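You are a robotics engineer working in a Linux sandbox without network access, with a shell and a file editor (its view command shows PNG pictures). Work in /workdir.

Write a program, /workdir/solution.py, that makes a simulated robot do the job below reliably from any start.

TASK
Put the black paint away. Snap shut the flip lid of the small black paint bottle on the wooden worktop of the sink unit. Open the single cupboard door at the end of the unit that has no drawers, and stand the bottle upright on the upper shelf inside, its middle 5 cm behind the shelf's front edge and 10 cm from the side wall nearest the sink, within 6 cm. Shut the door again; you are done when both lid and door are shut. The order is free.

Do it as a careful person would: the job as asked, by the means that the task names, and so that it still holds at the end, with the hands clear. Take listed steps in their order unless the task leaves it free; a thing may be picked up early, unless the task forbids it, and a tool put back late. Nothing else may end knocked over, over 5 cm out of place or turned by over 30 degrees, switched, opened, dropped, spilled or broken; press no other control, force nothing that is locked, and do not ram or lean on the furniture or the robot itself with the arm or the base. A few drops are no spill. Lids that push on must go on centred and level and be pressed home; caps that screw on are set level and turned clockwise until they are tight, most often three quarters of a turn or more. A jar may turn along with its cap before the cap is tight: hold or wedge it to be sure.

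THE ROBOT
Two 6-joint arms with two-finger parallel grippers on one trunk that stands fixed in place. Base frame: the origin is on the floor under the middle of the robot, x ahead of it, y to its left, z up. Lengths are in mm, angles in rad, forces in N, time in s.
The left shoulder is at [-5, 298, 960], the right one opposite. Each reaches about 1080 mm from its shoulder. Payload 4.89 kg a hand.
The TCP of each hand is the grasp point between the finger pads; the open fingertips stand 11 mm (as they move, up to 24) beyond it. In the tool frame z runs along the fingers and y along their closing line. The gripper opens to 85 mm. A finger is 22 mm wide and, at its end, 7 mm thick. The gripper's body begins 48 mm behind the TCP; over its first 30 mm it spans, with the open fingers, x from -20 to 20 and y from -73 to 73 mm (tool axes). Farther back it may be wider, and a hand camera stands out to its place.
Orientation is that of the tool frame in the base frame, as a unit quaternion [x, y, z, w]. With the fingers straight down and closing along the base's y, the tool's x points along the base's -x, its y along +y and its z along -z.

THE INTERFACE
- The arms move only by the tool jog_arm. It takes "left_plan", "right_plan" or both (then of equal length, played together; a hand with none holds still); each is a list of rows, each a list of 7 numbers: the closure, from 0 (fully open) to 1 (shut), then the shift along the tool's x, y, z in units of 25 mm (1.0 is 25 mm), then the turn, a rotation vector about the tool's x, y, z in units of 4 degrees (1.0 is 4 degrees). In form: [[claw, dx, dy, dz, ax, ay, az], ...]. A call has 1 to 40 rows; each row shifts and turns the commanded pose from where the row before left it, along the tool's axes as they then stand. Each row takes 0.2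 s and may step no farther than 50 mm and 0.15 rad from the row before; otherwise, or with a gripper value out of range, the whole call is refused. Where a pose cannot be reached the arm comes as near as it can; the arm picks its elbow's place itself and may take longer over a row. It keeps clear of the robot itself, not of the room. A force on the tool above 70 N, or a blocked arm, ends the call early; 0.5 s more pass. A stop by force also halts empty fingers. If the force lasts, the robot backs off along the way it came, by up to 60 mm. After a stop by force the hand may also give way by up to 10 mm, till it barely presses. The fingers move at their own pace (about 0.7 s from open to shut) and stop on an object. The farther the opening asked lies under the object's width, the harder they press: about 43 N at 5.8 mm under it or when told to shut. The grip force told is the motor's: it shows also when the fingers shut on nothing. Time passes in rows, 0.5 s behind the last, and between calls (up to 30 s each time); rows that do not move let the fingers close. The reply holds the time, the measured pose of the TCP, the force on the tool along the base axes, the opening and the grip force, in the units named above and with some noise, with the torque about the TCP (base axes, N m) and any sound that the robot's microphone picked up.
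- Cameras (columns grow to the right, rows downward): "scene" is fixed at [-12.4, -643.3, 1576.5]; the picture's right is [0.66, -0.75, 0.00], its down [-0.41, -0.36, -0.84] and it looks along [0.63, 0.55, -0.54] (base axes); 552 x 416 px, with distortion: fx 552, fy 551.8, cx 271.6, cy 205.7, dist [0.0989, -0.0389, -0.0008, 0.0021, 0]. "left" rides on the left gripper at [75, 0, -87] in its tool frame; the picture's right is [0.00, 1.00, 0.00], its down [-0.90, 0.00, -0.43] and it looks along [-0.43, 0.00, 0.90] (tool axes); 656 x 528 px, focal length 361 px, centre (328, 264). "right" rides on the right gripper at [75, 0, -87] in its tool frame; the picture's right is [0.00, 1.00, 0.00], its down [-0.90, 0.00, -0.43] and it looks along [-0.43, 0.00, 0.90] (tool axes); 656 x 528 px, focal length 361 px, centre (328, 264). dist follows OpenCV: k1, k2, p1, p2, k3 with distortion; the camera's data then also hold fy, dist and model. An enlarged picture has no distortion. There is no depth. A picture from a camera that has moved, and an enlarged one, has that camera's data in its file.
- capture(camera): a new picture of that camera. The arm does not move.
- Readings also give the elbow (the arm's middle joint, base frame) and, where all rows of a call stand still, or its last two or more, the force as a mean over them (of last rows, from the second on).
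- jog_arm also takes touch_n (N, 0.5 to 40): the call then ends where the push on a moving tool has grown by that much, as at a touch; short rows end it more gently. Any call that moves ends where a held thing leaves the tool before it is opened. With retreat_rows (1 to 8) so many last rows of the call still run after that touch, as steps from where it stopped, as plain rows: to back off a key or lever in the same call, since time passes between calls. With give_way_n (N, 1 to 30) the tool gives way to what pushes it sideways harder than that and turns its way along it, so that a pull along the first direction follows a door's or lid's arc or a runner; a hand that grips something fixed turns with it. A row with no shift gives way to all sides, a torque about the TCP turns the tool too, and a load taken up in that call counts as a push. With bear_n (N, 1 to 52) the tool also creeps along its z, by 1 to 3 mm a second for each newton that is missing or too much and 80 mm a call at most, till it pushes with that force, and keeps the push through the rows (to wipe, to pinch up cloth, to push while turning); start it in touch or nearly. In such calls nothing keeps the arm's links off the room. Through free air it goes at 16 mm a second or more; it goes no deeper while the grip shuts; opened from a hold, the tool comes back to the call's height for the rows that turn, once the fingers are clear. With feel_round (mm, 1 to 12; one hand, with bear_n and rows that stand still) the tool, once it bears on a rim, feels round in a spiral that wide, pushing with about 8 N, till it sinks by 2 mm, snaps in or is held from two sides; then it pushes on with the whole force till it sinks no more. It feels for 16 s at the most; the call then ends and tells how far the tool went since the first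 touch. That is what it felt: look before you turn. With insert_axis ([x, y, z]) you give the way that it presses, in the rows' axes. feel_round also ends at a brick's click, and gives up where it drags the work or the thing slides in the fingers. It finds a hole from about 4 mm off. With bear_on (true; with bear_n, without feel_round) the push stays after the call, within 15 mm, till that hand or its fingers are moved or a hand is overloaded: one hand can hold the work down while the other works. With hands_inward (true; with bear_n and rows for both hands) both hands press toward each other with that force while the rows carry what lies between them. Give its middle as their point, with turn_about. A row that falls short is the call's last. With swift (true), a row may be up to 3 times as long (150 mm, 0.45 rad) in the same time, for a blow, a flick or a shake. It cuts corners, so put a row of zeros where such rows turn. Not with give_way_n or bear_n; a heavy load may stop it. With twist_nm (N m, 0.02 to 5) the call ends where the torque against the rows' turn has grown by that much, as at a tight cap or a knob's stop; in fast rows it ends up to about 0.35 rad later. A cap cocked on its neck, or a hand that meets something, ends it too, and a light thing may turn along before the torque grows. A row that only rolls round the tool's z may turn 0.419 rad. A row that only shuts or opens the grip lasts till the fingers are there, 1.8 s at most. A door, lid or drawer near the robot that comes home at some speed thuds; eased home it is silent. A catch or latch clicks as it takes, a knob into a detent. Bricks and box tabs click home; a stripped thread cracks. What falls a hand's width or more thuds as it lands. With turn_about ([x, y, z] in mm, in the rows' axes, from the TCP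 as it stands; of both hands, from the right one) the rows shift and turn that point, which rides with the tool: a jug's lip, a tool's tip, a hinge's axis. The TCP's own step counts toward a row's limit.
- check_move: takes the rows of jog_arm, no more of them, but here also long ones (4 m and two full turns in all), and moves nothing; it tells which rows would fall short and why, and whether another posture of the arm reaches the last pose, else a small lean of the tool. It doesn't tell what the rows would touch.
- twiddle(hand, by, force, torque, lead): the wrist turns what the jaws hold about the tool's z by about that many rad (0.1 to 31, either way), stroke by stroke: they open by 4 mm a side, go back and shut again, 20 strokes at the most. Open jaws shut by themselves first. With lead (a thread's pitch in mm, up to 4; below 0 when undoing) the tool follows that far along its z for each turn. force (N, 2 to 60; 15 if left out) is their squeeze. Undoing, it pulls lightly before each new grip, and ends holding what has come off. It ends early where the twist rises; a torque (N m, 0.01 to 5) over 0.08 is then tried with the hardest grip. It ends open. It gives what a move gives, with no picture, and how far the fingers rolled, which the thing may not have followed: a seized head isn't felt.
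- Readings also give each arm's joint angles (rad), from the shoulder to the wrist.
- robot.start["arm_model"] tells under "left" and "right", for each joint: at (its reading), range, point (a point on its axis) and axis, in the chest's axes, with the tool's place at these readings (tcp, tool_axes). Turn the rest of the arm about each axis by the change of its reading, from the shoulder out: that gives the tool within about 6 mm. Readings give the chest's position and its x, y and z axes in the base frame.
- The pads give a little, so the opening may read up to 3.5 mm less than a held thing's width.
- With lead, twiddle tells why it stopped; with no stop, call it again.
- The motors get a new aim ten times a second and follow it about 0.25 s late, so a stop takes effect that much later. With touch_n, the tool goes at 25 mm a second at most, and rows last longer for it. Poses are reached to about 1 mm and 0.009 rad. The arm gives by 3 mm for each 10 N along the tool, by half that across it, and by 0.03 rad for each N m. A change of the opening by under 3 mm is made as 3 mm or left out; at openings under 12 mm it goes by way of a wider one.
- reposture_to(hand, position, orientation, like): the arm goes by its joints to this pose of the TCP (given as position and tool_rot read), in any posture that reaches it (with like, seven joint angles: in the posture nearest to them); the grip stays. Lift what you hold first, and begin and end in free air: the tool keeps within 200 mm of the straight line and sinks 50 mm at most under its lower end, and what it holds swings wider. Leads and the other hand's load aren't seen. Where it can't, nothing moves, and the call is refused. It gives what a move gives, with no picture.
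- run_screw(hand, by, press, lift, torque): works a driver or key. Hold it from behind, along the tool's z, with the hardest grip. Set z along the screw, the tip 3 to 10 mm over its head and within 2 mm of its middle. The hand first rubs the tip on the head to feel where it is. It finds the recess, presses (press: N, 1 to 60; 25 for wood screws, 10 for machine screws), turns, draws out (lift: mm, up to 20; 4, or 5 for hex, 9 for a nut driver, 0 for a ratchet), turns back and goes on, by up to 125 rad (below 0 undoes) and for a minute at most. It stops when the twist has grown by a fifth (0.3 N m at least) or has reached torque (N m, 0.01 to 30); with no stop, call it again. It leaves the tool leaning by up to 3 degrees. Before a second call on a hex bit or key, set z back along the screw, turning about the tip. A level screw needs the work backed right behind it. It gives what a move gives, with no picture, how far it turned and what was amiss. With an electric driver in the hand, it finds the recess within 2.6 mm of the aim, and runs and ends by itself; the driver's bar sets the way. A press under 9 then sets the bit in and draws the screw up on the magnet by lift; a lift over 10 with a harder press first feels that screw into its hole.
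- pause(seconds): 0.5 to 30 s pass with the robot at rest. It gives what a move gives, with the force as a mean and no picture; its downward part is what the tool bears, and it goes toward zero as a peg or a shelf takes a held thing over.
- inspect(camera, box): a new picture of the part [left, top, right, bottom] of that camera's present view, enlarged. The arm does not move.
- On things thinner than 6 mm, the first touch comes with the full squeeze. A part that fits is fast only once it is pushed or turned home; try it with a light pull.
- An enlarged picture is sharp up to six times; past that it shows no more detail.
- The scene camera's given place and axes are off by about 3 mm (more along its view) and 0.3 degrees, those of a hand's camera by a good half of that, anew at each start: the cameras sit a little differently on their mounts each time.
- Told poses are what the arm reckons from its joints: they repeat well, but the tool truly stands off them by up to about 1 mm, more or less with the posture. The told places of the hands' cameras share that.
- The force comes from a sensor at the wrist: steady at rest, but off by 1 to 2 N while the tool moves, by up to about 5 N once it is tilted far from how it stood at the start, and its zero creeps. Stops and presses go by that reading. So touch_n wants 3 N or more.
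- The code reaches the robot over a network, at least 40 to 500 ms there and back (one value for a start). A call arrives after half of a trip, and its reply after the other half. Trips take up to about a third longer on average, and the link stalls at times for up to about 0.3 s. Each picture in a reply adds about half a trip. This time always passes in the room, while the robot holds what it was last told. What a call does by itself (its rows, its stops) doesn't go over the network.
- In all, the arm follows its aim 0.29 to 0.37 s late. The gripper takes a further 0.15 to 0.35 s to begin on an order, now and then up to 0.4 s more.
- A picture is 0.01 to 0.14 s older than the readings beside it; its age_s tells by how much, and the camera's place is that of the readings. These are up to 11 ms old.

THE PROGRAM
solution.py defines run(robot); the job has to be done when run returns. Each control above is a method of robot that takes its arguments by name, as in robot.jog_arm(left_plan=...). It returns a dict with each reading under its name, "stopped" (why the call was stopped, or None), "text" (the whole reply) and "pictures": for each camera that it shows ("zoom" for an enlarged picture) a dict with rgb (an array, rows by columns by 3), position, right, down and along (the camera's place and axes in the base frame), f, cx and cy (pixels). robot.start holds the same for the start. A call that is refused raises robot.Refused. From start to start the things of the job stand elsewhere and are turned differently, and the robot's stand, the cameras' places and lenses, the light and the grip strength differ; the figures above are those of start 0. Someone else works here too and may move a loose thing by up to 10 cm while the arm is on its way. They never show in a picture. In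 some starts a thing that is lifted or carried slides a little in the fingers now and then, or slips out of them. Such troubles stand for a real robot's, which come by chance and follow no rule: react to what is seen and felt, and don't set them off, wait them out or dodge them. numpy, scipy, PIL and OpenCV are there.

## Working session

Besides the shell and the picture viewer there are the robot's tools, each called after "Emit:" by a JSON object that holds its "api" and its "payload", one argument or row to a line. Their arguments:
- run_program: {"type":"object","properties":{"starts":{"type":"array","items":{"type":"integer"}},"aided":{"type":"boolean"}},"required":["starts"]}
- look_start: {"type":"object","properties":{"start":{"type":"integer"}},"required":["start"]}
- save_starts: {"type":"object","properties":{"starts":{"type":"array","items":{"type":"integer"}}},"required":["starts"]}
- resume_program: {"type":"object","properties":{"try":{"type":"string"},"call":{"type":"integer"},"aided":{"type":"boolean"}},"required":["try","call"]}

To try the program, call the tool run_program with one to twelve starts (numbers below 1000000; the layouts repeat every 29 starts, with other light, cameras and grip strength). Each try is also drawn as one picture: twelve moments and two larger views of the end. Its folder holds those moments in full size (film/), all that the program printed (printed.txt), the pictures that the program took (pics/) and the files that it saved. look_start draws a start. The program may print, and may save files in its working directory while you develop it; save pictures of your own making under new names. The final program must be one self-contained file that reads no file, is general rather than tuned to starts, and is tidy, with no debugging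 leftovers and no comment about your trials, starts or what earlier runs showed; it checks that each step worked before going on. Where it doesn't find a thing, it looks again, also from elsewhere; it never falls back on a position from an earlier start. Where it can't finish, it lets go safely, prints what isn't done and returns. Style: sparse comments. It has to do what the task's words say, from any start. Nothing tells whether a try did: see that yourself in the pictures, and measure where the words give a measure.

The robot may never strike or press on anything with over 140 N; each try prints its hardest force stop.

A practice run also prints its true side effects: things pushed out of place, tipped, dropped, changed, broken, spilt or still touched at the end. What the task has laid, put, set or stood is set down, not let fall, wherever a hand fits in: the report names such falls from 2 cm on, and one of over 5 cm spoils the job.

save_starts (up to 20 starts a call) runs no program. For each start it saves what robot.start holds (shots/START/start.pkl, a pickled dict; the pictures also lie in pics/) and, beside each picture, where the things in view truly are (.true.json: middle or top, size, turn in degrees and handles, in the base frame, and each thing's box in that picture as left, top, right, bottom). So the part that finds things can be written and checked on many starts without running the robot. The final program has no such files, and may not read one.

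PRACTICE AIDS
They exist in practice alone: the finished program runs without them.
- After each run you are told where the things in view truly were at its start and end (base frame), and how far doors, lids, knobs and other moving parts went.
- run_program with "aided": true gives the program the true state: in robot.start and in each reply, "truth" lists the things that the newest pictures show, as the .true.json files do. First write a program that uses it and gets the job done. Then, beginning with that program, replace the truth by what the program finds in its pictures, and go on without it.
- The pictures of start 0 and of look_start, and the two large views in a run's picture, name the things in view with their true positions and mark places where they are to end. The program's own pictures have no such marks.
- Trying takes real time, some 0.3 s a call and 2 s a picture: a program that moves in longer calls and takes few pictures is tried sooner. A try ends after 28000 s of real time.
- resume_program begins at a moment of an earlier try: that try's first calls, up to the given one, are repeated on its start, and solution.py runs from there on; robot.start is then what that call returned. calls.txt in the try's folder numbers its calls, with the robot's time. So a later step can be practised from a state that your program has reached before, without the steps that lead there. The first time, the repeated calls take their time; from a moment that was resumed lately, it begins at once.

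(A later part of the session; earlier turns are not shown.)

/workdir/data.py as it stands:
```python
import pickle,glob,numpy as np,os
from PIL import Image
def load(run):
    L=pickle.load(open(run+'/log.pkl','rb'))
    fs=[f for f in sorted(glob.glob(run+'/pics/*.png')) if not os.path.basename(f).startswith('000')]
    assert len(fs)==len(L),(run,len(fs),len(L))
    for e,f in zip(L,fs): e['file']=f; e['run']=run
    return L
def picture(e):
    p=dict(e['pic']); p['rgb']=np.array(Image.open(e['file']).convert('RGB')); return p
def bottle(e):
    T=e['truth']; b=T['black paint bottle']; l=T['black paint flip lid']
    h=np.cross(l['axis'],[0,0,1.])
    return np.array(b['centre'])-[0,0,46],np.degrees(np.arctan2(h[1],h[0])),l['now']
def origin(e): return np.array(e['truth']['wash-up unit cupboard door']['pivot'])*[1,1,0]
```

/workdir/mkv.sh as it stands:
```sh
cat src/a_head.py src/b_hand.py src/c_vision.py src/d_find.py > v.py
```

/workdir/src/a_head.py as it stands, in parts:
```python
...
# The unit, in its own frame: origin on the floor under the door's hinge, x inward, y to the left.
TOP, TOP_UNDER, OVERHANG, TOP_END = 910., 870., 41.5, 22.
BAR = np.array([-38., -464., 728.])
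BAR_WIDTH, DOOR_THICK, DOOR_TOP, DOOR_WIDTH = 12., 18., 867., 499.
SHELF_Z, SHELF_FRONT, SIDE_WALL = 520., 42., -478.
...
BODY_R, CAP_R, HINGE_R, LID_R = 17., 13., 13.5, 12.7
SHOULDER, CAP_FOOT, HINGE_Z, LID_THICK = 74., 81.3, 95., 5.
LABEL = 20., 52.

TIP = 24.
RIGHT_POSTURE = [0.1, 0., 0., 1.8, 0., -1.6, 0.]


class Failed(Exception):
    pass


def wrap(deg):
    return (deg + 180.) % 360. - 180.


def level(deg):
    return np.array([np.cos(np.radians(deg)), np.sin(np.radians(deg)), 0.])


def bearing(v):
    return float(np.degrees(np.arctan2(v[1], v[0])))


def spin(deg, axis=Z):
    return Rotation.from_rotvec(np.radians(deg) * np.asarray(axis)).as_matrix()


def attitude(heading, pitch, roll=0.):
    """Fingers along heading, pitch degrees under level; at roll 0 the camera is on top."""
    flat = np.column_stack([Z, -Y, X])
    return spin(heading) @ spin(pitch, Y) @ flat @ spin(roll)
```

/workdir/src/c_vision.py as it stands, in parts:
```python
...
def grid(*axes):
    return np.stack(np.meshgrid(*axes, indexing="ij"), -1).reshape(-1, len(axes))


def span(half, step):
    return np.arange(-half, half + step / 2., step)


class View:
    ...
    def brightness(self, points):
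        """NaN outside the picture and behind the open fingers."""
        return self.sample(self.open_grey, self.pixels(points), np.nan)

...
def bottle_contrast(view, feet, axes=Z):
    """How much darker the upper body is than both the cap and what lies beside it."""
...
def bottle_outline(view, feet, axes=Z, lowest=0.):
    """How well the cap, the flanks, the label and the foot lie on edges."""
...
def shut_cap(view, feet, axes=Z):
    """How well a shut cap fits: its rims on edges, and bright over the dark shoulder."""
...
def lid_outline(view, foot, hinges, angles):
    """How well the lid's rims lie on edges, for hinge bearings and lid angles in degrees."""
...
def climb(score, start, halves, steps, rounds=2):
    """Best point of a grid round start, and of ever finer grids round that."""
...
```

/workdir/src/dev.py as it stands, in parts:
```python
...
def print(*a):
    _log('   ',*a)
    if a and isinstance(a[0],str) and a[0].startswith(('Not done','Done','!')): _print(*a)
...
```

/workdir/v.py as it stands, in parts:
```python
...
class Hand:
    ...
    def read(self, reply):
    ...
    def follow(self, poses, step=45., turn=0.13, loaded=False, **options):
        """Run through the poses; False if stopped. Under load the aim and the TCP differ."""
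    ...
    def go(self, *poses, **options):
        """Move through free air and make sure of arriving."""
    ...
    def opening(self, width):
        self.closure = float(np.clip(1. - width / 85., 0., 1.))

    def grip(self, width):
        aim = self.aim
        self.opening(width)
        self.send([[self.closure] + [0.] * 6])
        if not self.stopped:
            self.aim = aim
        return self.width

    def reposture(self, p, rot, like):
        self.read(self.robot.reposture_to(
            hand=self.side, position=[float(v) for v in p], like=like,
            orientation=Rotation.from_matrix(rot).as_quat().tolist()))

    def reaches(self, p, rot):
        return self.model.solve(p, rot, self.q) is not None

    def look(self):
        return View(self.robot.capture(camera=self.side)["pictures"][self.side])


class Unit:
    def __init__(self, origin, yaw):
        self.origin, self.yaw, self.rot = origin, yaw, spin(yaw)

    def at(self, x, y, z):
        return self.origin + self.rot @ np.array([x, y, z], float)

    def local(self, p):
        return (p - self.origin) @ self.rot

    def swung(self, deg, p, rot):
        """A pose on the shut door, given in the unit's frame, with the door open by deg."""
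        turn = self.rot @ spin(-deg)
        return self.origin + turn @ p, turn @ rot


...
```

```bash
cd /workdir && cat > src/d_find.py <<'E'


def worktop_step(view, corners, way, far, gap):
    """For rows of (x, y, yaw): how much brighter the top is than what lies beyond its front (0) or end (1)."""
    yaw = np.radians(corners[:, 2])[:, None, None]
    sides = np.cos(yaw) * X + np.sin(yaw) * Y, np.sin(yaw) * X - np.cos(yaw) * Y
    line = np.column_stack([corners[:, :2], np.full(len(corners), TOP)])[:, None] + far[:, None] * sides[1 - way]
    step = view.brightness(line + gap * sides[way]) - view.brightness(line - gap * sides[way])
    return np.nansum(step, 1) / np.maximum(np.isfinite(step).sum(1), 0.6 * len(far))


def find_corner(view):
    """x, y and yaw of the worktop's front left corner, or None."""
    def fit(corners, gap):
        front, end = (worktop_step(view, corners, way, np.geomspace(12., 330., 24), gap) for way in (0, 1))
        return np.minimum(front, end) + 0.25 * (front + end)

    corner = view.eye * [1., 1., 0.] + 250. * X
    for gap, halves, steps in ((8., (270., 324., 12.), (9., 9., 3.)), (4., (8., 8., 2.), (2., 2., 0.5)),
                               (1.5, (3., 3., 0.8), (0.5, 0.5, 0.2))):
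        corner, contrast = climb(lambda corners: fit(corners, gap), corner, halves, steps, 1)
    return corner if contrast > 0.15 else None


def refine_front(view, corner):
    """Halfway between the corner as given and the front edge as another camera has it."""
    far = np.linspace(300., 850., 40)

    def moved(trials):
        return corner + np.column_stack([trials[:, 0] - far.mean() * np.radians(trials[:, 1]),
                                         np.zeros(len(trials)), trials[:, 1]])

    best, contrast = climb(lambda t: worktop_step(view, moved(t), 0, far, 2.), (0., 0.), (12., 1.2), (1., 0.2))
    return moved(best[None] / 2.)[0] if contrast > 0.1 else corner


def find_standing(view, centre, halves):
    """Foot of the bottle standing within halves (x, y) of centre, at its height; else None."""
    feet = centre + grid(span(halves[0], 4.), span(halves[1], 4.), [0.])
    contrast = bottle_contrast(view, feet)
    best, best_score = None, 0.29
    for _ in range(4):
        guess = feet[np.argmax(contrast)]
        if contrast.max() < 0.2:
            break
        away = spin(bearing(guess - view.eye)).T

        def fit(shifts):
            return bottle_outline(view, guess + shifts @ away) + 0.1 * bottle_contrast(view, guess + shifts @ away)

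        shift, score = climb(fit, np.zeros(3), (24., 7., 0.), (1.5, 1., 1.), 3)
        foot = guess + shift @ away
        if score > best_score and bottle_contrast(view, foot[None])[0] > 0.2:
            best, best_score = foot, score
        contrast[np.linalg.norm(feet - guess, axis=1) < 25.] = 0.
    return best


def settle(view, foot):
    """The foot as this camera sees it, which takes up the error of its mount."""
    return climb(lambda feet: bottle_outline(view, feet, lowest=45.), foot, (5., 5., 4.), (1., 1., 1.), 3)[0]


def read_hinge(sights, hinges, angles):
    """The likeliest hinge bearing and lid angle in (view, foot) pairs."""
    trials = grid(hinges, angles)
    scores = sum(lid_outline(view, settle(view, foot), *trials.T) for view, foot in sights)
    print('lid', trials[np.argmax(scores)], round(scores.max() / len(sights), 2))
    return trials[np.argmax(scores)]


def read_hold(view, p, rot, height):
    """How high over its foot the bottle is held, and by how many degrees it leans away."""
    ahead = level(bearing(rot[:, 2]))

    def fit(trials):
        held, lean, forward, sideways = trials.T[:, :, None]
        axes = np.cos(np.radians(lean)) * Z + np.sin(np.radians(lean)) * ahead
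        feet = p + forward * ahead + sideways * rot[:, 1] - held * axes
        return bottle_outline(view, feet, axes) + 0.5 * shut_cap(view, feet, axes)

    best, score = climb(fit, (height + 12., 0., 0., 0.), (24., 24., 9., 3.), (2., 3., 3., 1.5), 3)
    print('hold', best, round(score, 2))
    return best[:2] if score > 0.5 else (height, 0.)
E
cat > src/e_main.py <<'E'


def before(foot, heading, pitch, height, back=0.):
    rot = attitude(heading, pitch)
    return foot + height * Z - back * rot[:, 2], rot


class Job:
    def __init__(self, robot):
        self.left, self.right = Hand(robot, "left"), Hand(robot, "right")
        self.unit = self.foot = self.held = None
        self.sights = []
        self.door = 0.
        self.undone = ["shutting the lid", "shelving the bottle"]

    # Looking

    def survey(self):
        for spot in (LEFT_REST, LEFT_REST + [20., -200., 40.], LEFT_REST + [60., 180., 0.]):
            self.left.go((spot, attitude(0., 80., 180.)))
            corner = find_corner(self.left.look())
            if corner is not None:
                break
        else:
            raise Failed("the end of the sink unit is not in sight")
        self.rest_left()
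        self.unit = Unit(corner)
        self.right.opening(85.)
        self.right.reposture(np.array([430., -230., 1200.]), attitude(0., 30.), RIGHT_POSTURE)
        self.unit = Unit(refine_front(self.overlook(-560.), corner))
        print('unit', self.unit.origin, self.unit.yaw)

    def overlook(self, y):
        self.right.go((self.unit.at(-260., y, 1130.), attitude(self.unit.yaw, 30.)))
        return self.right.look()

    def find_bottle(self):
        for y in (-560., -420., -760.):
            self.foot = find_standing(self.overlook(y), self.unit.at(150., y, TOP), (190., 330.))
            if self.foot is not None:
                print('found', self.foot)
                return
        raise Failed("the bottle is not in sight")

    def rest_left(self):
        self.left.go((LEFT_REST, attitude(0., 80., 180.)))

    def rest_right(self):
        self.right.go((self.unit.at(-230., -750., 1080.), attitude(self.unit.yaw, 25.)))

    # The bottle

    def close_in(self, heading, pitch, height):
        """Bring the open right hand round the bottle, provided that it stays where it was seen."""
        hand = self.right
        hand.opening(85.)
        far = before(self.foot, heading, pitch + 15., height + 15., 120.)
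        self.sights = []
        for back in (None, 65.):
            hand.go(before(self.foot, heading, pitch, height + 5., back) if back else far)
            view = hand.look()
            last, self.foot = self.foot, find_standing(view, self.foot, (128., 128.))
            print('seen', self.foot)
            if self.foot is None or np.linalg.norm(self.foot - last) > 20.:
                hand.go(far)
                raise Lost("the bottle is no longer where it was")
            self.sights.append((view, self.foot))
        hand.go(before(self.foot, heading, pitch, height), step=25.)

    def clasp(self, width):
        hand = self.right
        if not 28. < hand.grip(width) < 37. or (width and hand.width < width + 0.8):
            self.foot = None
            self.back_off()
            raise Lost("the fingers missed the bottle")

    def back_off(self):
        hand = self.right
        hand.grip(max(hand.width, 60.))
        hand.go((hand.p - 110. * hand.rot[:, 2], hand.rot), step=25.)

    def carry(self, *poses, step=35.):
        hand = self.right
        try:
            hand.go(*poses, step=step)
        finally:
            if hand.width < 20.:
                self.foot = self.held = None
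                print('! slipped at', self.unit.local(hand.p))
                raise Lost("the bottle slipped out of the fingers")

    def pick_up(self, heading, pitch, height):
        self.close_in(heading, pitch, height)
        self.clasp(0.)
        self.held = height
        self.carry((self.right.p + 30. * Z, attitude(heading, pitch)), step=12.)

    def set_down(self, surface):
        """Lower the bottle until it stands, and let go."""
        hand = self.right
        p, rot = hand.aim
        for _ in range(3):
            last = hand.p[2]
            hand.follow([(np.r_[p[:2], surface + self.held - 15.], rot)], step=3., touch_n=5.)
            if hand.p[2] < surface + self.held + 5. or hand.p[2] > last - 2.:
                break
        self.carry_check()
        if not hand.stopped:
            raise Failed("nothing bears the bottle")
        self.foot, self.held = np.r_[hand.p[:2], surface], None
        self.back_off()

    def carry_check(self):
        if self.right.width < 20.:
            self.foot = self.held = None
            print('! slipped at', self.unit.local(self.right.p))
            raise Lost("the bottle slipped out of the fingers")

    def bring_near(self, deepest):
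        """Move the bottle to the worktop's front strip unless it is there."""
        if self.foot is None:
            self.find_bottle()
        x, y, _ = self.unit.local(self.foot)
        if x + OVERHANG < deepest and -670. < y < -430.:
            return
        heading = bearing(self.foot - self.right.base)
        self.pick_up(heading, 22., 50.)
        spot = self.unit.at(45. - OVERHANG, np.clip(y, -600., -480.), TOP)
        self.carry(before(spot, heading, 22., 80.))
        self.set_down(TOP)

    # The lid

    def face_hinge(self, want, low, high):
        """Turn the bottle where it stands, stroke by stroke, and hold it; gives the hinge's bearing."""
        hand = self.right
        self.close_in(high - 20., 15., 52.)
        all_round = np.arange(0., 360., 3.)
        hinge, angle = read_hinge(self.sights, all_round, LID_ANGLES)
        for _ in range(7):
            turn = wrap(want - hinge)
            stroke = np.clip(turn, low - high, high - low) if abs(turn) > 12. else 0.
            start = high - max(stroke, 0.)
            hand.go(before(self.foot, start, 15., 52.))
            self.clasp(29.)
            if stroke:
                hand.follow([before(self.foot, start + stroke, 15., 52.)], turn=0.1)
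            sight = hand.look(), np.r_[hand.p[:2], TOP]
            hinge, angle = read_hinge([sight], hinge + stroke + span(30., 2.), [angle])
            if abs(wrap(want - hinge)) <= 14. and start + stroke > high - 1.:
                self.foot = sight[1]
                return hinge, angle
            hand.grip(65.)
        raise Failed("the bottle does not turn")

    def fold_lid(self, hinge, angle):
        """With shut fingers, sweep the lid round its hinge and press it home. True if it clicked."""
        hand = self.left
        front = -level(hinge)
        pivot = self.foot + HINGE_Z * Z - HINGE_R * front
        for pitch in range(70, 39, -5):
            rot = attitude(bearing(front), pitch, -90.)
            if hand.reaches(pivot + 30. * front + 20. * Z - TIP * rot[:, 2], rot):
                break
        else:
            raise Failed("the left hand does not reach the lid")

        def behind(deg, radius, gap):
            along, normal = (spin(-deg, np.cross(Z, front)) @ v for v in (front, Z))
            lift = LID_THICK + gap + FINGER * abs(normal @ rot[:, 1])
            return pivot + radius * along + lift * normal - TIP * rot[:, 2], rot

        over = pivot + 23. * front + 13. * Z - TIP * rot[:, 2] + FINGER * np.sign(rot[2, 1]) * rot[:, 1]
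        ready = behind(115., 19., 25.)[0]
        away = ready - 100. * front + 80. * Z
        hand.opening(0.)
        hand.go((away, rot), (ready + 15. * Z, rot))
        sweep = [behind(deg, 25. - 0.06 * deg, 2.) for deg in range(110, 19, -10)]
        hand.follow([behind(115., 19., 6.), *sweep, (over, rot)], step=6.)
        clicked = hand.clicked
        hand.follow([(over - 30. * Z, rot)], step=2., touch_n=40.)
        clicked |= hand.clicked
        hand.follow([(hand.p + 40. * Z, rot), (away, rot)])
        return clicked or hand.clicked

    def shut_lid(self):
        self.bring_near(85.)
        ahead = bearing(self.foot - self.right.base)
        hinge, angle = self.face_hinge(bearing(self.left.base - self.foot) - 5., ahead - 48., ahead + 28.)
        for _ in range(3):
            clicked = self.fold_lid(hinge, angle)
            hinge, angle = read_hinge([(self.right.look(), self.foot)], hinge + span(8., 4.), np.arange(0., 121., 2.))
            print('clicked', clicked)
            if angle <= (6. if clicked else 3.):
                self.undone.remove("shutting the lid")
                self.back_off()
                return
        raise Failed("the lid does not snap shut")

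    # The door

    def swing(self, grasp, angles):
        """Lead the door through the angles, giving way to its arc."""
        hand = self.left
        hand.follow([self.unit.swung(deg, *grasp) for deg in angles], give_way_n=10.)
        self.door = wrap(bearing(grasp[0]) - bearing(self.unit.local(hand.p)))
        print('door', self.door)

    def take(self, grasp, thickness, squeeze):
        hand = self.left
        p, rot = self.unit.swung(self.door, *grasp)
        hand.go((p - 30. * rot[:, 2], rot))
        hand.follow([(p, rot)], touch_n=10.)
        if abs(hand.grip(squeeze) - thickness) > 3.5:
            raise Failed("the left hand has no hold on the door")

    def leave(self, width, back):
        hand = self.left
        hand.grip(width)
        hand.go((hand.p - back * hand.rot[:, 2], hand.rot), step=25.)

    def open_door(self):
        hand, unit = self.left, self.unit
        hand.opening(50.)
        hand.go((unit.at(-220., -330., 1050.), unit.rot @ HANDLE[1]), unit.swung(0., BAR + [-110., 0., 60.], HANDLE[1]))
        self.take(HANDLE, BAR_WIDTH, 0.)
        self.undone.append("shutting the door")
        self.swing(HANDLE, [*np.arange(0.5, 4., 0.5), *np.arange(4., AJAR + 1., 2.)])
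        if self.door < AJAR - 8. or hand.width < BAR_WIDTH - 3.5:
            raise Failed("the door does not open")
        self.leave(50., 70.)
        hand.opening(85.)
        hand.go(unit.swung(self.door, *OVER_HANDLE), unit.swung(self.door, TOP_EDGE[0] + 90. * Z, TOP_EDGE[1]))
        self.take(TOP_EDGE, DOOR_THICK, 14.)
        wide = min(80., np.degrees(np.arcsin(min(1., (unit.origin[0] - ROBOT_FRONT) / DOOR_WIDTH))) + unit.yaw)
        self.swing(TOP_EDGE, np.linspace(self.door, wide, 16)[1:])
        if self.door < wide - 8.:
            raise Failed("the door does not open wide")

    def shut_door(self):
        hand, unit = self.left, self.unit
        self.swing(TOP_EDGE, np.linspace(self.door, AJAR, 16)[1:])
        self.leave(85., 90.)
        hand.opening(60.)
        hand.go(unit.swung(self.door, *OVER_HANDLE), unit.swung(self.door, BAR - 70. * HANDLE[1][:, 2], HANDLE[1]))
        self.take(HANDLE, BAR_WIDTH, 0.)
        self.swing(HANDLE, [*np.arange(self.door - 2., 4., -2.), *np.arange(4., -0.1, -0.5)])
        clicked = hand.clicked
        for push in (10., 30.):
            hand.follow([(hand.p + 25. * unit.rot[:, 0], hand.rot)], step=2., touch_n=push)
            clicked |= hand.clicked
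            if clicked:
                break
        gap = BAR[0] - unit.local(hand.p)[0]
        print('gap', gap, clicked)
        if gap > (12. if clicked else 6.):
            raise Failed("the door does not shut")
        self.undone.remove("shutting the door")
        self.leave(50., 110.)
        hand.go((unit.at(-220., -330., 1050.), hand.rot))
        self.rest_left()

    # The shelf

    def shelve(self):
        hand, unit = self.right, self.unit
        self.bring_near(62.)
        self.pick_up(unit.yaw + 10., 3., 42.)
        goal = unit.at(SHELF_FRONT + 50., SIDE_WALL + 100., SHELF_Z)
        heading = unit.yaw + 12.
        _, y, z = unit.local(hand.p)
        self.carry((unit.at(-125., y, z), hand.aim[1]), before(goal, heading, 3., 90., 215.))
        self.held, lean = read_hold(hand.look(), hand.p, hand.rot, self.held)
        self.carry(before(goal, heading, 3., self.held + 35.), step=25.)
        self.held, lean = read_hold(hand.look(), hand.p, hand.rot, self.held)
        self.set_down(SHELF_Z)
        self.foot = find_standing(hand.look(), goal, (80., 80.))
        print('shelf', self.foot, goal)
        if self.foot is None or np.linalg.norm(self.foot - goal) > 45.:
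            raise Failed("the bottle does not stand in its place")
        self.undone.remove("shelving the bottle")
        hand.go((unit.at(-150., -450., 620.), hand.rot), (unit.at(-200., -600., 950.), attitude(unit.yaw, 20.)))
        self.rest_right()

    def persist(self, step):
        for _ in range(5):
            try:
                return step()
            except Lost as trouble:
                print('!', trouble)
        raise Failed("the bottle keeps getting away")

    def work(self):
        self.survey()
        self.persist(self.shut_lid)
        self.rest_right()
        self.open_door()
        self.persist(self.shelve)
        self.shut_door()


def run(robot):
    job = Job(robot)
    try:
        job.work()
        print("Done: lid shut, bottle on the shelf, door shut.")
    except (Failed, robot.Refused) as trouble:
        print(f"Not done: {', '.join(job.undone)} ({trouble}).")
E
python - <<'E'
s=open('src/a_head.py').read()
s=s.replace('''TIP = 24.
''','''LID_ANGLES = 0., 10., 110.

TIP, FINGER, ROBOT_FRONT = 24., 7., 235.
LEFT_REST = np.array([540., 380., 1250.])
''').replace("LABEL = 20., 52.\n\nLID_ANGLES","LABEL = 20., 52.\nLID_ANGLES")
s=s.replace('''class Failed(Exception):
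    pass
''','''class Failed(Exception):
    pass


class Lost(Failed):
    """The bottle has to be looked for again."""
''')
s+='''

HANDLE = BAR, attitude(0., 50., 180.)
OVER_HANDLE = BAR + [-70., 60., 250.], attitude(0., 75., 180.)
TOP_EDGE = np.array([DOOR_THICK / 2., -300., DOOR_TOP - 8.]), attitude(90., 90., 180.)
AJAR = 36.
'''
open('src/a_head.py','w').write(s)
s=open('src/b_hand.py').read()
s=s.replace('''    def __init__(self, origin, yaw):
        self.origin, self.yaw, self.rot = origin, yaw, spin(yaw)
''','''    def __init__(self, corner):
        self.yaw, self.rot = corner[2], spin(corner[2])
        self.origin = corner * [1., 1., 0.] + self.rot @ [OVERHANG, -TOP_END, 0.]
''')
open('src/b_hand.py','w').write(s)
E
cat > mk.sh <<'E'
cat src/a_head.py src/b_hand.py src/c_vision.py src/d_find.py > v.py
cat v.py src/e_main.py > final.py
cat final.py src/dev.py > solution.py
python -m pyflakes final.py 2>/dev/null; python -c "import ast;ast.parse(open('solution.py').read())"
E
sh mk.sh; cat > t4.py <<'E'
from data import *
from v import *
np.set_printoptions(precision=1,suppress=True,linewidth=200)
for r in sorted(glob.glob('runs/00[67]*')):
    L=load(r); o=r.startswith('runs/007'); print(r[5:],end=' ')
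    c=find_corner(View(picture(L[0]))); c2=refine_front(View(picture(L[1+o])),c)
    for k in (c,c2):
        U=Unit(k); print((U.origin-origin(L[-1]))[:2],round(U.yaw,2),(U.at(*BAR)-origin(L[-1])-BAR)[:2],end=' | ')
    print()
E
python t4.py
```

```text
006_start10 [0.5 2.2] -0.0 [0.5 2.2] | [1.5 2.2] -0.05 [1.1 2.2] | 
006_start11 [-1.3  3.5] 0.3 [1.1 3.3] | [-1.1  3.4] 0.15 [0.1 3.3] | 
006_start15 [-2.7  0.9] -0.0 [-2.7  0.9] | [0.1 0.9] 0.05 [0.5 0.9] | 
006_start16 [3.5 1.8] 0.2 [5.1 1.7] | [0.7 1.9] 0.25 [2.8 1.7] | 
006_start3 [-0.9 -1.2] 0.2 [ 0.7 -1.3] | [-1.2 -1.2] 0.2 [ 0.4 -1.3] | 
006_start4 [-0.4  0.5] -0.2 [-2.   0.6] | [0.2 0.6] -0.0 [0.2 0.6] | 
006_start7 [-1.6  1.6] -0.3 [-4.   1.8] | [0.2 1.7] -0.1 [-0.6  1.8] | 
006_start8 [-4.5 -0.1] -0.0 [-4.5 -0.1] | [-2.  -0.1] 0.05 [-1.6 -0.1] | 
007_start0 [-2.3  1.2] -0.2 [-3.9  1.3] | [-1.5  1.2] -0.1 [-2.3  1.3] | 
007_start1 [2.  0.7] 0.1 [2.8 0.6] | [3.3 0.6] 0.05 [3.7 0.6] | 
007_start11 [-0.5  4. ] 0.4 [2.7 3.7] | [-1.1  3.9] 0.25 [0.9 3.7] | 
007_start12 [-0.5  3.1] 0.1 [0.3 3. ] | [0. 3.] 0.05 [0.4 3. ] | 
007_start13 [ 6.  -0.6] -0.0 [ 6.  -0.6] | [ 3.5 -0.6] -0.0 [ 3.5 -0.6] | 
007_start14 [ 0.4 -0.6] -0.2 [-1.2 -0.5] | [ 0.2 -0.5] -0.0 [ 0.2 -0.5] | 
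007_start17 [ 0.3 -0.3] 0.2 [ 1.9 -0.4] | [-1.2 -0.2] 0.25 [ 0.8 -0.4] | 
007_start18 [-0.8 -0.5] 0.2 [ 0.8 -0.6] | [ 0.4 -0.5] 0.1 [ 1.2 -0.6] | 
007_start2 [-1.   1.8] 0.2 [0.6 1.7] | [0.2 1.7] -0.0 [0.2 1.7] | 
007_start5 [-1.4 -0.5] 0.2 [ 0.2 -0.6] | [-0.7 -0.6] 0.05 [-0.3 -0.6] | 
007_start6 [1.2 3.1] -0.0 [1.2 3.1] | [1.5 3.1] 0.05 [1.9 3.1] | 
007_start9 [-0.4 -1.4] -0.2 [-2.  -1.3] | [ 0.2 -1.3] -0.05 [-0.2 -1.3] | 
```

```bash
cd /workdir && sed -i 's/910., 870., 41.5, 22./910., 870., 42., 23./' src/a_head.py && sh mk.sh && echo ok
```

```text
ok
```

Emit:
{"api": "run_program", "payload": {
  "starts": [29,31,42,35]
}}

```text
start 29: the program ran to its end; ended at 171 s after 77 calls; force stops 0; side effects: none; picture: runs/008_start29/film.png
truly, at the start (base frame, mm): black paint flip lid middle [698.0, -223.0, 1016.0], turned to 110.0 degrees (shut 0.0, open 165.0); wash-up unit cupboard door middle [727.0, 158.0, 510.0], turned to 0.0 degrees (shut 0.0, open 94.0); black paint bottle middle [720.0, -223.0, 956.0], turned 90.0 degrees; black paint bottle's cap middle [720.0, -223.0, 999.0], turned 90.0 degrees
truly, at the end (base frame, mm): wash-up unit cupboard door middle [727.0, 158.0, 510.0], turned to -0.0 degrees (shut 0.0, open 94.0)
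truly, parts that move: black paint flip lid turns from 0 (shut) to 165 (open) degrees: 110 at the start, -0 to 110 on the way, -0 at the end; wash-up unit cupboard door turns from 0 (shut) to 94 (open) degrees: 0 at the start, 0 to 75.5 on the way, -0 at the end; left wash-up unit sink cupboard door turns from 0 (shut) to 94 (open) degrees: 0 at the start, 0 to 0 on the way, 0 at the end
Done: lid shut, bottle on the shelf, door shut.

start 31: the program ran to its end; ended at 171 s after 88 calls; force stops 0; side effects: none; picture: runs/008_start31/film.png
truly, at the start (base frame, mm): black paint flip lid middle [782.0, -166.0, 1016.0], turned to 110.0 degrees (shut 0.0, open 165.0); wash-up unit cupboard door middle [777.0, 108.0, 510.0], turned to 0.0 degrees (shut 0.0, open 94.0); black paint bottle middle [798.0, -151.0, 956.0], turned 132.0 degrees; black paint bottle's cap middle [798.0, -151.0, 999.0], turned 132.0 degrees
truly, at the end (base frame, mm): wash-up unit cupboard door middle [777.0, 108.0, 510.0], turned to 0.0 degrees (shut 0.0, open 94.0)
truly, parts that move: black paint flip lid turns from 0 (shut) to 165 (open) degrees: 110 at the start, -0 to 110 on the way, -0 at the end; wash-up unit cupboard door turns from 0 (shut) to 94 (open) degrees: 0 at the start, 0 to 79.7 on the way, 0 at the end; left wash-up unit sink cupboard door turns from 0 (shut) to 94 (open) degrees: 0 at the start, 0 to 0 on the way, 0 at the end
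Done: lid shut, bottle on the shelf, door shut.

start 42: the program ran to its end; ended at 170 s after 80 calls; force stops 0; side effects: none; picture: runs/008_start42/film.png
truly, at the start (base frame, mm): black paint flip lid middle [766.0, -134.0, 1016.0], turned to 110.0 degrees (shut 0.0, open 165.0); wash-up unit cupboard door middle [777.0, 108.0, 510.0], turned to 0.0 degrees (shut 0.0, open 94.0); black paint bottle middle [785.0, -124.0, 956.0], turned 117.0 degrees; black paint bottle's cap middle [785.0, -124.0, 999.0], turned 117.0 degrees
truly, at the end (base frame, mm): wash-up unit cupboard door middle [777.0, 108.0, 510.0], turned to -0.0 degrees (shut 0.0, open 94.0)
truly, parts that move: black paint flip lid turns from 0 (shut) to 165 (open) degrees: 110 at the start, -0 to 110 on the way, -0 at the end; wash-up unit cupboard door turns from 0 (shut) to 94 (open) degrees: 0 at the start, 0 to 79.9 on the way, -0 at the end; left wash-up unit sink cupboard door turns from 0 (shut) to 94 (open) degrees: 0 at the start, 0 to 0 on the way, 0 at the end
Done: lid shut, bottle on the shelf, door shut.

start 35: the program ran to its end; ended at 177 s after 94 calls; force stops 0; side effects: none; picture: runs/008_start35/film.png
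truly, at the start (base frame, mm): black paint flip lid middle [795.0, -107.0, 1016.0], turned to 110.0 degrees (shut 0.0, open 165.0); wash-up unit cupboard door middle [777.0, 158.0, 510.0], turned to 0.0 degrees (shut 0.0, open 94.0); black paint bottle middle [789.0, -86.0, 956.0], turned -164.0 degrees; black paint bottle's cap middle [789.0, -86.0, 999.0], turned -164.0 degrees
truly, at the end (base frame, mm): wash-up unit cupboard door middle [777.0, 158.0, 510.0], turned to 0.0 degrees (shut 0.0, open 94.0); black paint bottle middle [862.0, 30.0, 565.0], turned 51.0 degrees
truly, parts that move: black paint flip lid turns from 0 (shut) to 165 (open) degrees: 110 at the start, -0 to 110 on the way, -0 at the end; wash-up unit cupboard door turns from 0 (shut) to 94 (open) degrees: 0 at the start, 0 to 80.1 on the way, 0 at the end; left wash-up unit sink cupboard door turns from 0 (shut) to 94 (open) degrees: 0 at the start, 0 to 0 on the way, 0 at the end
Done: lid shut, bottle on the shelf, door shut.
```

```bash
cd /workdir && cut -c1-165 runs/008_start31/log.txt; grep -h -E "^    (gap|shelf|hold|clicked)" runs/008_*/log.txt
```

```text
#1 survey work l 1.8 [540.3, 380.2, 1250.0] F [-0.6, -0.8, 0.3] w 85.1 0.0 
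#2 pic1 left survey work 
#3 rest_left survey l 3.4 [540.1, 380.2, 1250.1] F [-0.9, -0.8, 0.0] w 85.1 0.1 
#4 reposture survey r 8.2 [430.0, -230.3, 1200.0] F [0.9, -1.3, 1.0] w 85.1 0.0 
#5 overlook survey r 9.6 [510.6, -203.8, 1129.9] F [0.1, -1.5, 1.2] w 85.1 0.1 
#6 pic2 right overlook survey 
    unit [769.6 355.9   0. ] 0.04999999999999975
#7 overlook find_bottle r 10.8 [509.7, -204.3, 1130.2] F [0.0, -1.5, 1.2] w 85.1 0.0 
#8 pic3 right overlook find_bottle 
    found [ 798.6 -149.9  910. ]
#9 close_in face_hinge r 12.9 [706.5, -197.6, 1037.0] F [0.4, -2.5, 0.0] w 85.1 0.0 
#10 pic4 right close_in face_hinge 
    seen [ 797.5 -150.4  910. ]
#11 close_in face_hinge r 14.6 [742.7, -179.5, 984.1] F [-0.1, -2.7, 0.1] w 85.1 0.1 
#12 pic5 right close_in face_hinge 
    seen [ 797.3 -150.6  910. ]
#13 close_in face_hinge r 16.3 [797.9, -150.8, 962.1] F [0.0, -2.0, -0.1] w 85.1 0.2 
    lid [222. 110.] 0.35
#14 face_hinge shut_lid r 17.7 [797.0, -150.5, 962.3] F [0.6, -2.6, -0.8] w 85.1 0.1 
#15 grip clasp r 19.5 [797.1, -150.7, 962.1] F [0.8, -2.8, -0.7] w 33.3 17.3 
#16 face_hinge shut_lid r 23.2 [796.8, -150.2, 962.2] F [0.7, 0.8, 2.8] w 33.3 17.3 
#17 pic6 right face_hinge shut_lid 
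    lid [146. 110.] 0.39
#18 grip face_hinge r 24.9 [796.8, -150.5, 962.2] F [1.0, 0.8, 2.7] w 65.1 0.0 
#19 face_hinge shut_lid r 27.9 [797.3, -150.8, 962.3] F [0.5, -3.0, -1.0] w 65.5 0.0 
#20 grip clasp r 29.7 [797.6, -151.1, 962.0] F [0.7, -2.8, -0.9] w 32.9 16.3 
#21 pic7 right face_hinge shut_lid 
    lid [146. 110.] 0.44
#22 fold_lid shut_lid l 34.8 [743.8, -118.5, 1046.4] F [-0.5, 0.7, -0.3] w 0.0 25.3 
#23 fold_lid shut_lid l 35.7 [744.8, -115.0, 1044.0] F [0.1, 0.6, -0.4] w 0.0 25.0 
#24 fold_lid shut_lid l 39.7 [803.9, -154.8, 1042.5] F [-1.1, 0.6, -1.0] w 0.0 25.2 
#25 fold_lid shut_lid l 43.7 [805.2, -155.1, 1031.4] F [0.5, 0.5, 25.7] w 0.0 25.1 heard: click 
#26 fold_lid shut_lid l 46.4 [664.8, -61.6, 1094.0] F [-0.4, 0.5, -0.5] w 0.0 24.8 
#27 pic8 right shut_lid persist 
    lid [154.   0.] 0.62
    clicked True
#28 grip back_off r 48.3 [797.6, -151.2, 962.0] F [0.6, -2.6, -1.1] w 59.9 0.1 
#29 back_off shut_lid r 50.0 [727.0, -230.4, 989.6] F [0.5, -2.8, -1.1] w 59.9 0.1 
#30 rest_right work r 52.2 [540.1, -395.1, 1079.3] F [0.7, -1.8, 0.8] w 59.9 0.0 
#31 open_door work l 58.7 [622.1, -108.0, 789.3] F [-0.1, 0.7, -1.3] w 50.0 0.0 
#32 take open_door l 61.0 [711.8, -107.9, 749.7] F [-0.2, 0.2, -0.9] w 50.0 0.1 
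#33 take open_door l 62.0 [712.6, -108.9, 750.5] F [-0.6, 0.8, -1.4] w 50.0 0.1 
#34 take open_door l 63.9 [732.1, -108.0, 728.5] F [-0.5, 0.8, -1.2] w 50.0 0.0 
#35 grip take l 65.7 [732.2, -106.1, 728.5] F [-1.2, 5.9, -0.1] w 11.5 30.7 
#36 swing open_door l 71.3 [466.4, 3.0, 728.7] F [1.1, 2.7, -1.4] w 11.5 30.9 
    door 36.035300213404014
#37 grip leave l 72.7 [466.4, 3.0, 728.7] F [-0.2, 1.6, -1.7] w 50.3 0.0 
#38 leave open_door l 74.1 [430.0, 30.1, 782.0] F [0.6, 1.2, -1.3] w 50.3 0.1 
#39 open_door work l 78.5 [600.9, 106.9, 948.7] F [-0.5, -0.1, 0.5] w 85.1 0.0 
#40 take open_door l 79.7 [600.6, 108.0, 889.4] F [-0.2, -0.2, 1.2] w 85.1 0.0 
#41 take open_door l 81.7 [600.9, 107.7, 859.2] F [0.0, 0.6, 0.4] w 85.1 0.1 
#42 grip take l 84.3 [600.5, 108.0, 859.3] F [-0.8, 0.1, 0.5] w 18.1 18.2 
#43 swing open_door l 88.1 [474.3, 294.7, 859.1] F [-3.3, -0.8, 3.4] w 18.1 17.6 
    door 80.05376480817307
#44 close_in pick_up r 90.2 [708.4, -183.1, 1047.2] F [-0.1, -2.2, -0.4] w 85.1 0.0 
#45 pic9 right close_in pick_up 
    seen [ 797.7 -150.8  910. ]
#46 close_in pick_up r 91.9 [740.7, -171.6, 989.8] F [0.0, -2.6, 0.2] w 85.1 0.0 
#47 pic10 right close_in pick_up 
    seen [ 797.6 -150.7  910. ]
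#48 close_in pick_up r 93.6 [798.2, -150.4, 960.0] F [0.1, -2.3, 0.0] w 85.1 0.1 
#49 grip clasp r 96.2 [798.5, -150.2, 960.2] F [0.1, -2.6, 0.2] w 31.1 30.3 
#50 carry pick_up r 97.6 [798.0, -150.6, 990.7] F [0.5, -2.5, -0.8] w 31.1 30.8 
#51 carry bring_near r 98.7 [773.3, -150.6, 989.9] F [0.3, -2.0, -0.7] w 31.1 30.6 
#52 set_down bring_near r 101.9 [773.0, -150.5, 960.5] F [0.3, -2.7, 1.1] w 31.1 30.8 stopped in row 12 (right hand): the force on the tool changed by as much as 
#53 grip back_off r 103.6 [773.0, -150.5, 960.5] F [0.1, -2.6, 0.3] w 60.7 0.1 
#54 back_off set_down r 105.6 [677.5, -186.4, 1000.7] F [0.4, -2.2, 0.2] w 60.7 0.2 
#55 close_in pick_up r 107.4 [660.5, -170.1, 1004.1] F [0.4, -1.8, 0.6] w 85.1 0.0 
#56 pic11 right close_in pick_up 
    seen [ 772.8 -149.9  910. ]
#57 close_in pick_up r 108.9 [708.8, -161.5, 960.9] F [0.7, -1.5, 0.8] w 85.1 0.2 
#58 pic12 right close_in pick_up 
    seen [ 771.9 -149.8  910. ]
#59 close_in pick_up r 110.6 [772.0, -148.8, 951.3] F [0.5, -1.5, 0.6] w 85.1 0.2 
#60 grip clasp r 112.1 [772.1, -149.0, 951.5] F [0.4, -1.2, 0.8] w 32.6 30.8 
#61 carry pick_up r 113.5 [772.3, -149.0, 981.9] F [0.7, -1.1, 0.2] w 32.6 30.6 
#62 carry shelve r 117.3 [652.0, -67.4, 621.3] F [0.5, -1.6, 0.4] w 32.6 30.8 
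#63 pic13 right shelve persist 
    hold [42.   1.5  0.  -0.8] 0.97
#64 carry shelve r 120.7 [861.9, -21.5, 596.7] F [0.1, -1.9, 0.2] w 32.6 30.9 
#65 pic14 right shelve persist 
    hold [41.5  0.   0.  -0.4] 0.91
#66 set_down shelve r 125.1 [863.2, -21.3, 560.9] F [0.6, -1.6, 2.3] w 31.8 30.6 stopped in row 15 (right hand): the force on the tool changed by as much as 
#67 grip back_off r 126.5 [863.2, -21.3, 560.9] F [0.9, -1.5, 1.2] w 59.9 0.0 
#68 back_off set_down r 128.3 [755.0, -44.9, 567.0] F [0.8, -1.5, 0.6] w 59.9 0.1 
#69 pic15 right shelve persist 
    shelf [862. -20. 520.] [862. -22. 520.]
#70 shelve persist r 132.0 [570.6, -243.6, 950.4] F [0.8, -1.9, 0.7] w 59.9 0.1 
#71 rest_right shelve r 133.8 [539.9, -393.5, 1080.3] F [0.6, -0.9, 1.1] w 59.9 0.1 
#72 swing shut_door l 137.6 [601.1, 108.4, 859.0] F [-1.8, 0.9, 0.7] w 18.1 17.9 
    door 36.01521458280581
#73 grip leave l 139.3 [601.5, 108.0, 858.8] F [0.1, 0.4, 0.8] w 84.7 0.0 
#74 leave shut_door l 140.9 [601.3, 107.8, 948.6] F [-0.5, -0.6, 0.2] w 84.7 0.0 
#75 shut_door work l 145.3 [430.1, 28.0, 783.0] F [-0.6, 1.7, -1.3] w 59.9 0.1 
#76 shut_door work l 146.3 [430.1, 29.0, 781.8] F [-0.6, 2.0, -0.9] w 59.9 0.1 
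#77 take shut_door l 148.1 [450.4, 14.7, 751.4] F [-1.0, 1.4, -1.7] w 59.9 0.0 
#78 take shut_door l 150.1 [466.6, 2.6, 727.8] F [-0.7, 1.5, -1.0] w 59.9 0.0 
#79 grip take l 151.9 [467.0, 2.6, 728.1] F [-1.6, -0.4, -1.0] w 11.5 30.2 
#80 swing shut_door l 157.7 [728.7, -106.2, 728.0] F [-12.5, 1.7, 2.7] w 11.5 31.6 heard: click 
    door 0.42841960100599863
#81 shut_door work l 159.2 [728.9, -106.2, 728.0] F [-2.4, 1.1, 1.8] w 11.5 30.7 stopped in row 4 (left hand): the force on the tool changed by as much as w 
    gap 3.125112210613594 True
#82 grip leave l 160.8 [728.9, -106.3, 727.0] F [-0.6, 1.1, -0.6] w 50.3 0.1 
#83 leave shut_door l 162.6 [657.8, -105.9, 809.8] F [0.5, 0.0, -1.0] w 50.3 0.0 
#84 leave shut_door l 163.5 [658.7, -107.5, 812.0] F [-0.9, 0.4, -1.2] w 50.3 0.0 
#85 shut_door work l 165.7 [549.7, 27.6, 1048.1] F [0.1, 0.7, -1.4] w 50.3 0.1 
#86 shut_door work l 166.7 [549.3, 25.1, 1050.4] F [0.0, 1.1, -1.2] w 50.3 0.1 
#87 rest_left shut_door l 169.6 [537.5, 381.1, 1248.8] F [-0.1, 0.1, -0.1] w 50.3 0.1 
#88 rest_left shut_door l 170.6 [540.4, 379.6, 1250.1] F [-0.2, -0.1, -0.1] w 50.3 0.0 
    Done: lid shut, bottle on the shelf, door shut.
    clicked True
    hold [43.5 -2.2  6.   1.5] 1.01
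    hold [44.5 -2.2  6.   1.1] 0.9
    shelf [808.1  26.6 520. ] [810.2  29.4 520. ]
    gap 2.280795686150782 True
    clicked True
    hold [42.   1.5  0.  -0.8] 0.97
    hold [41.5  0.   0.  -0.4] 0.91
    shelf [862. -20. 520.] [862. -22. 520.]
    gap 3.125112210613594 True
    clicked True
    hold [42.5  0.   0.   3.8] 1.05
    hold [42.5  0.   0.   4.1] 0.9
    shelf [861.5  26.  520. ] [861.7  29.9 520. ]
    gap 2.5728815367764355 True
    clicked True
    hold [67.5  0.   2.2 -1.1] 1.02
    hold [67.5 -0.8  2.2 -1.5] 0.93
    shelf [859.9 -16.9 520. ] [860.9 -18.6 520. ]
    gap 1.8559872576328686 True
```

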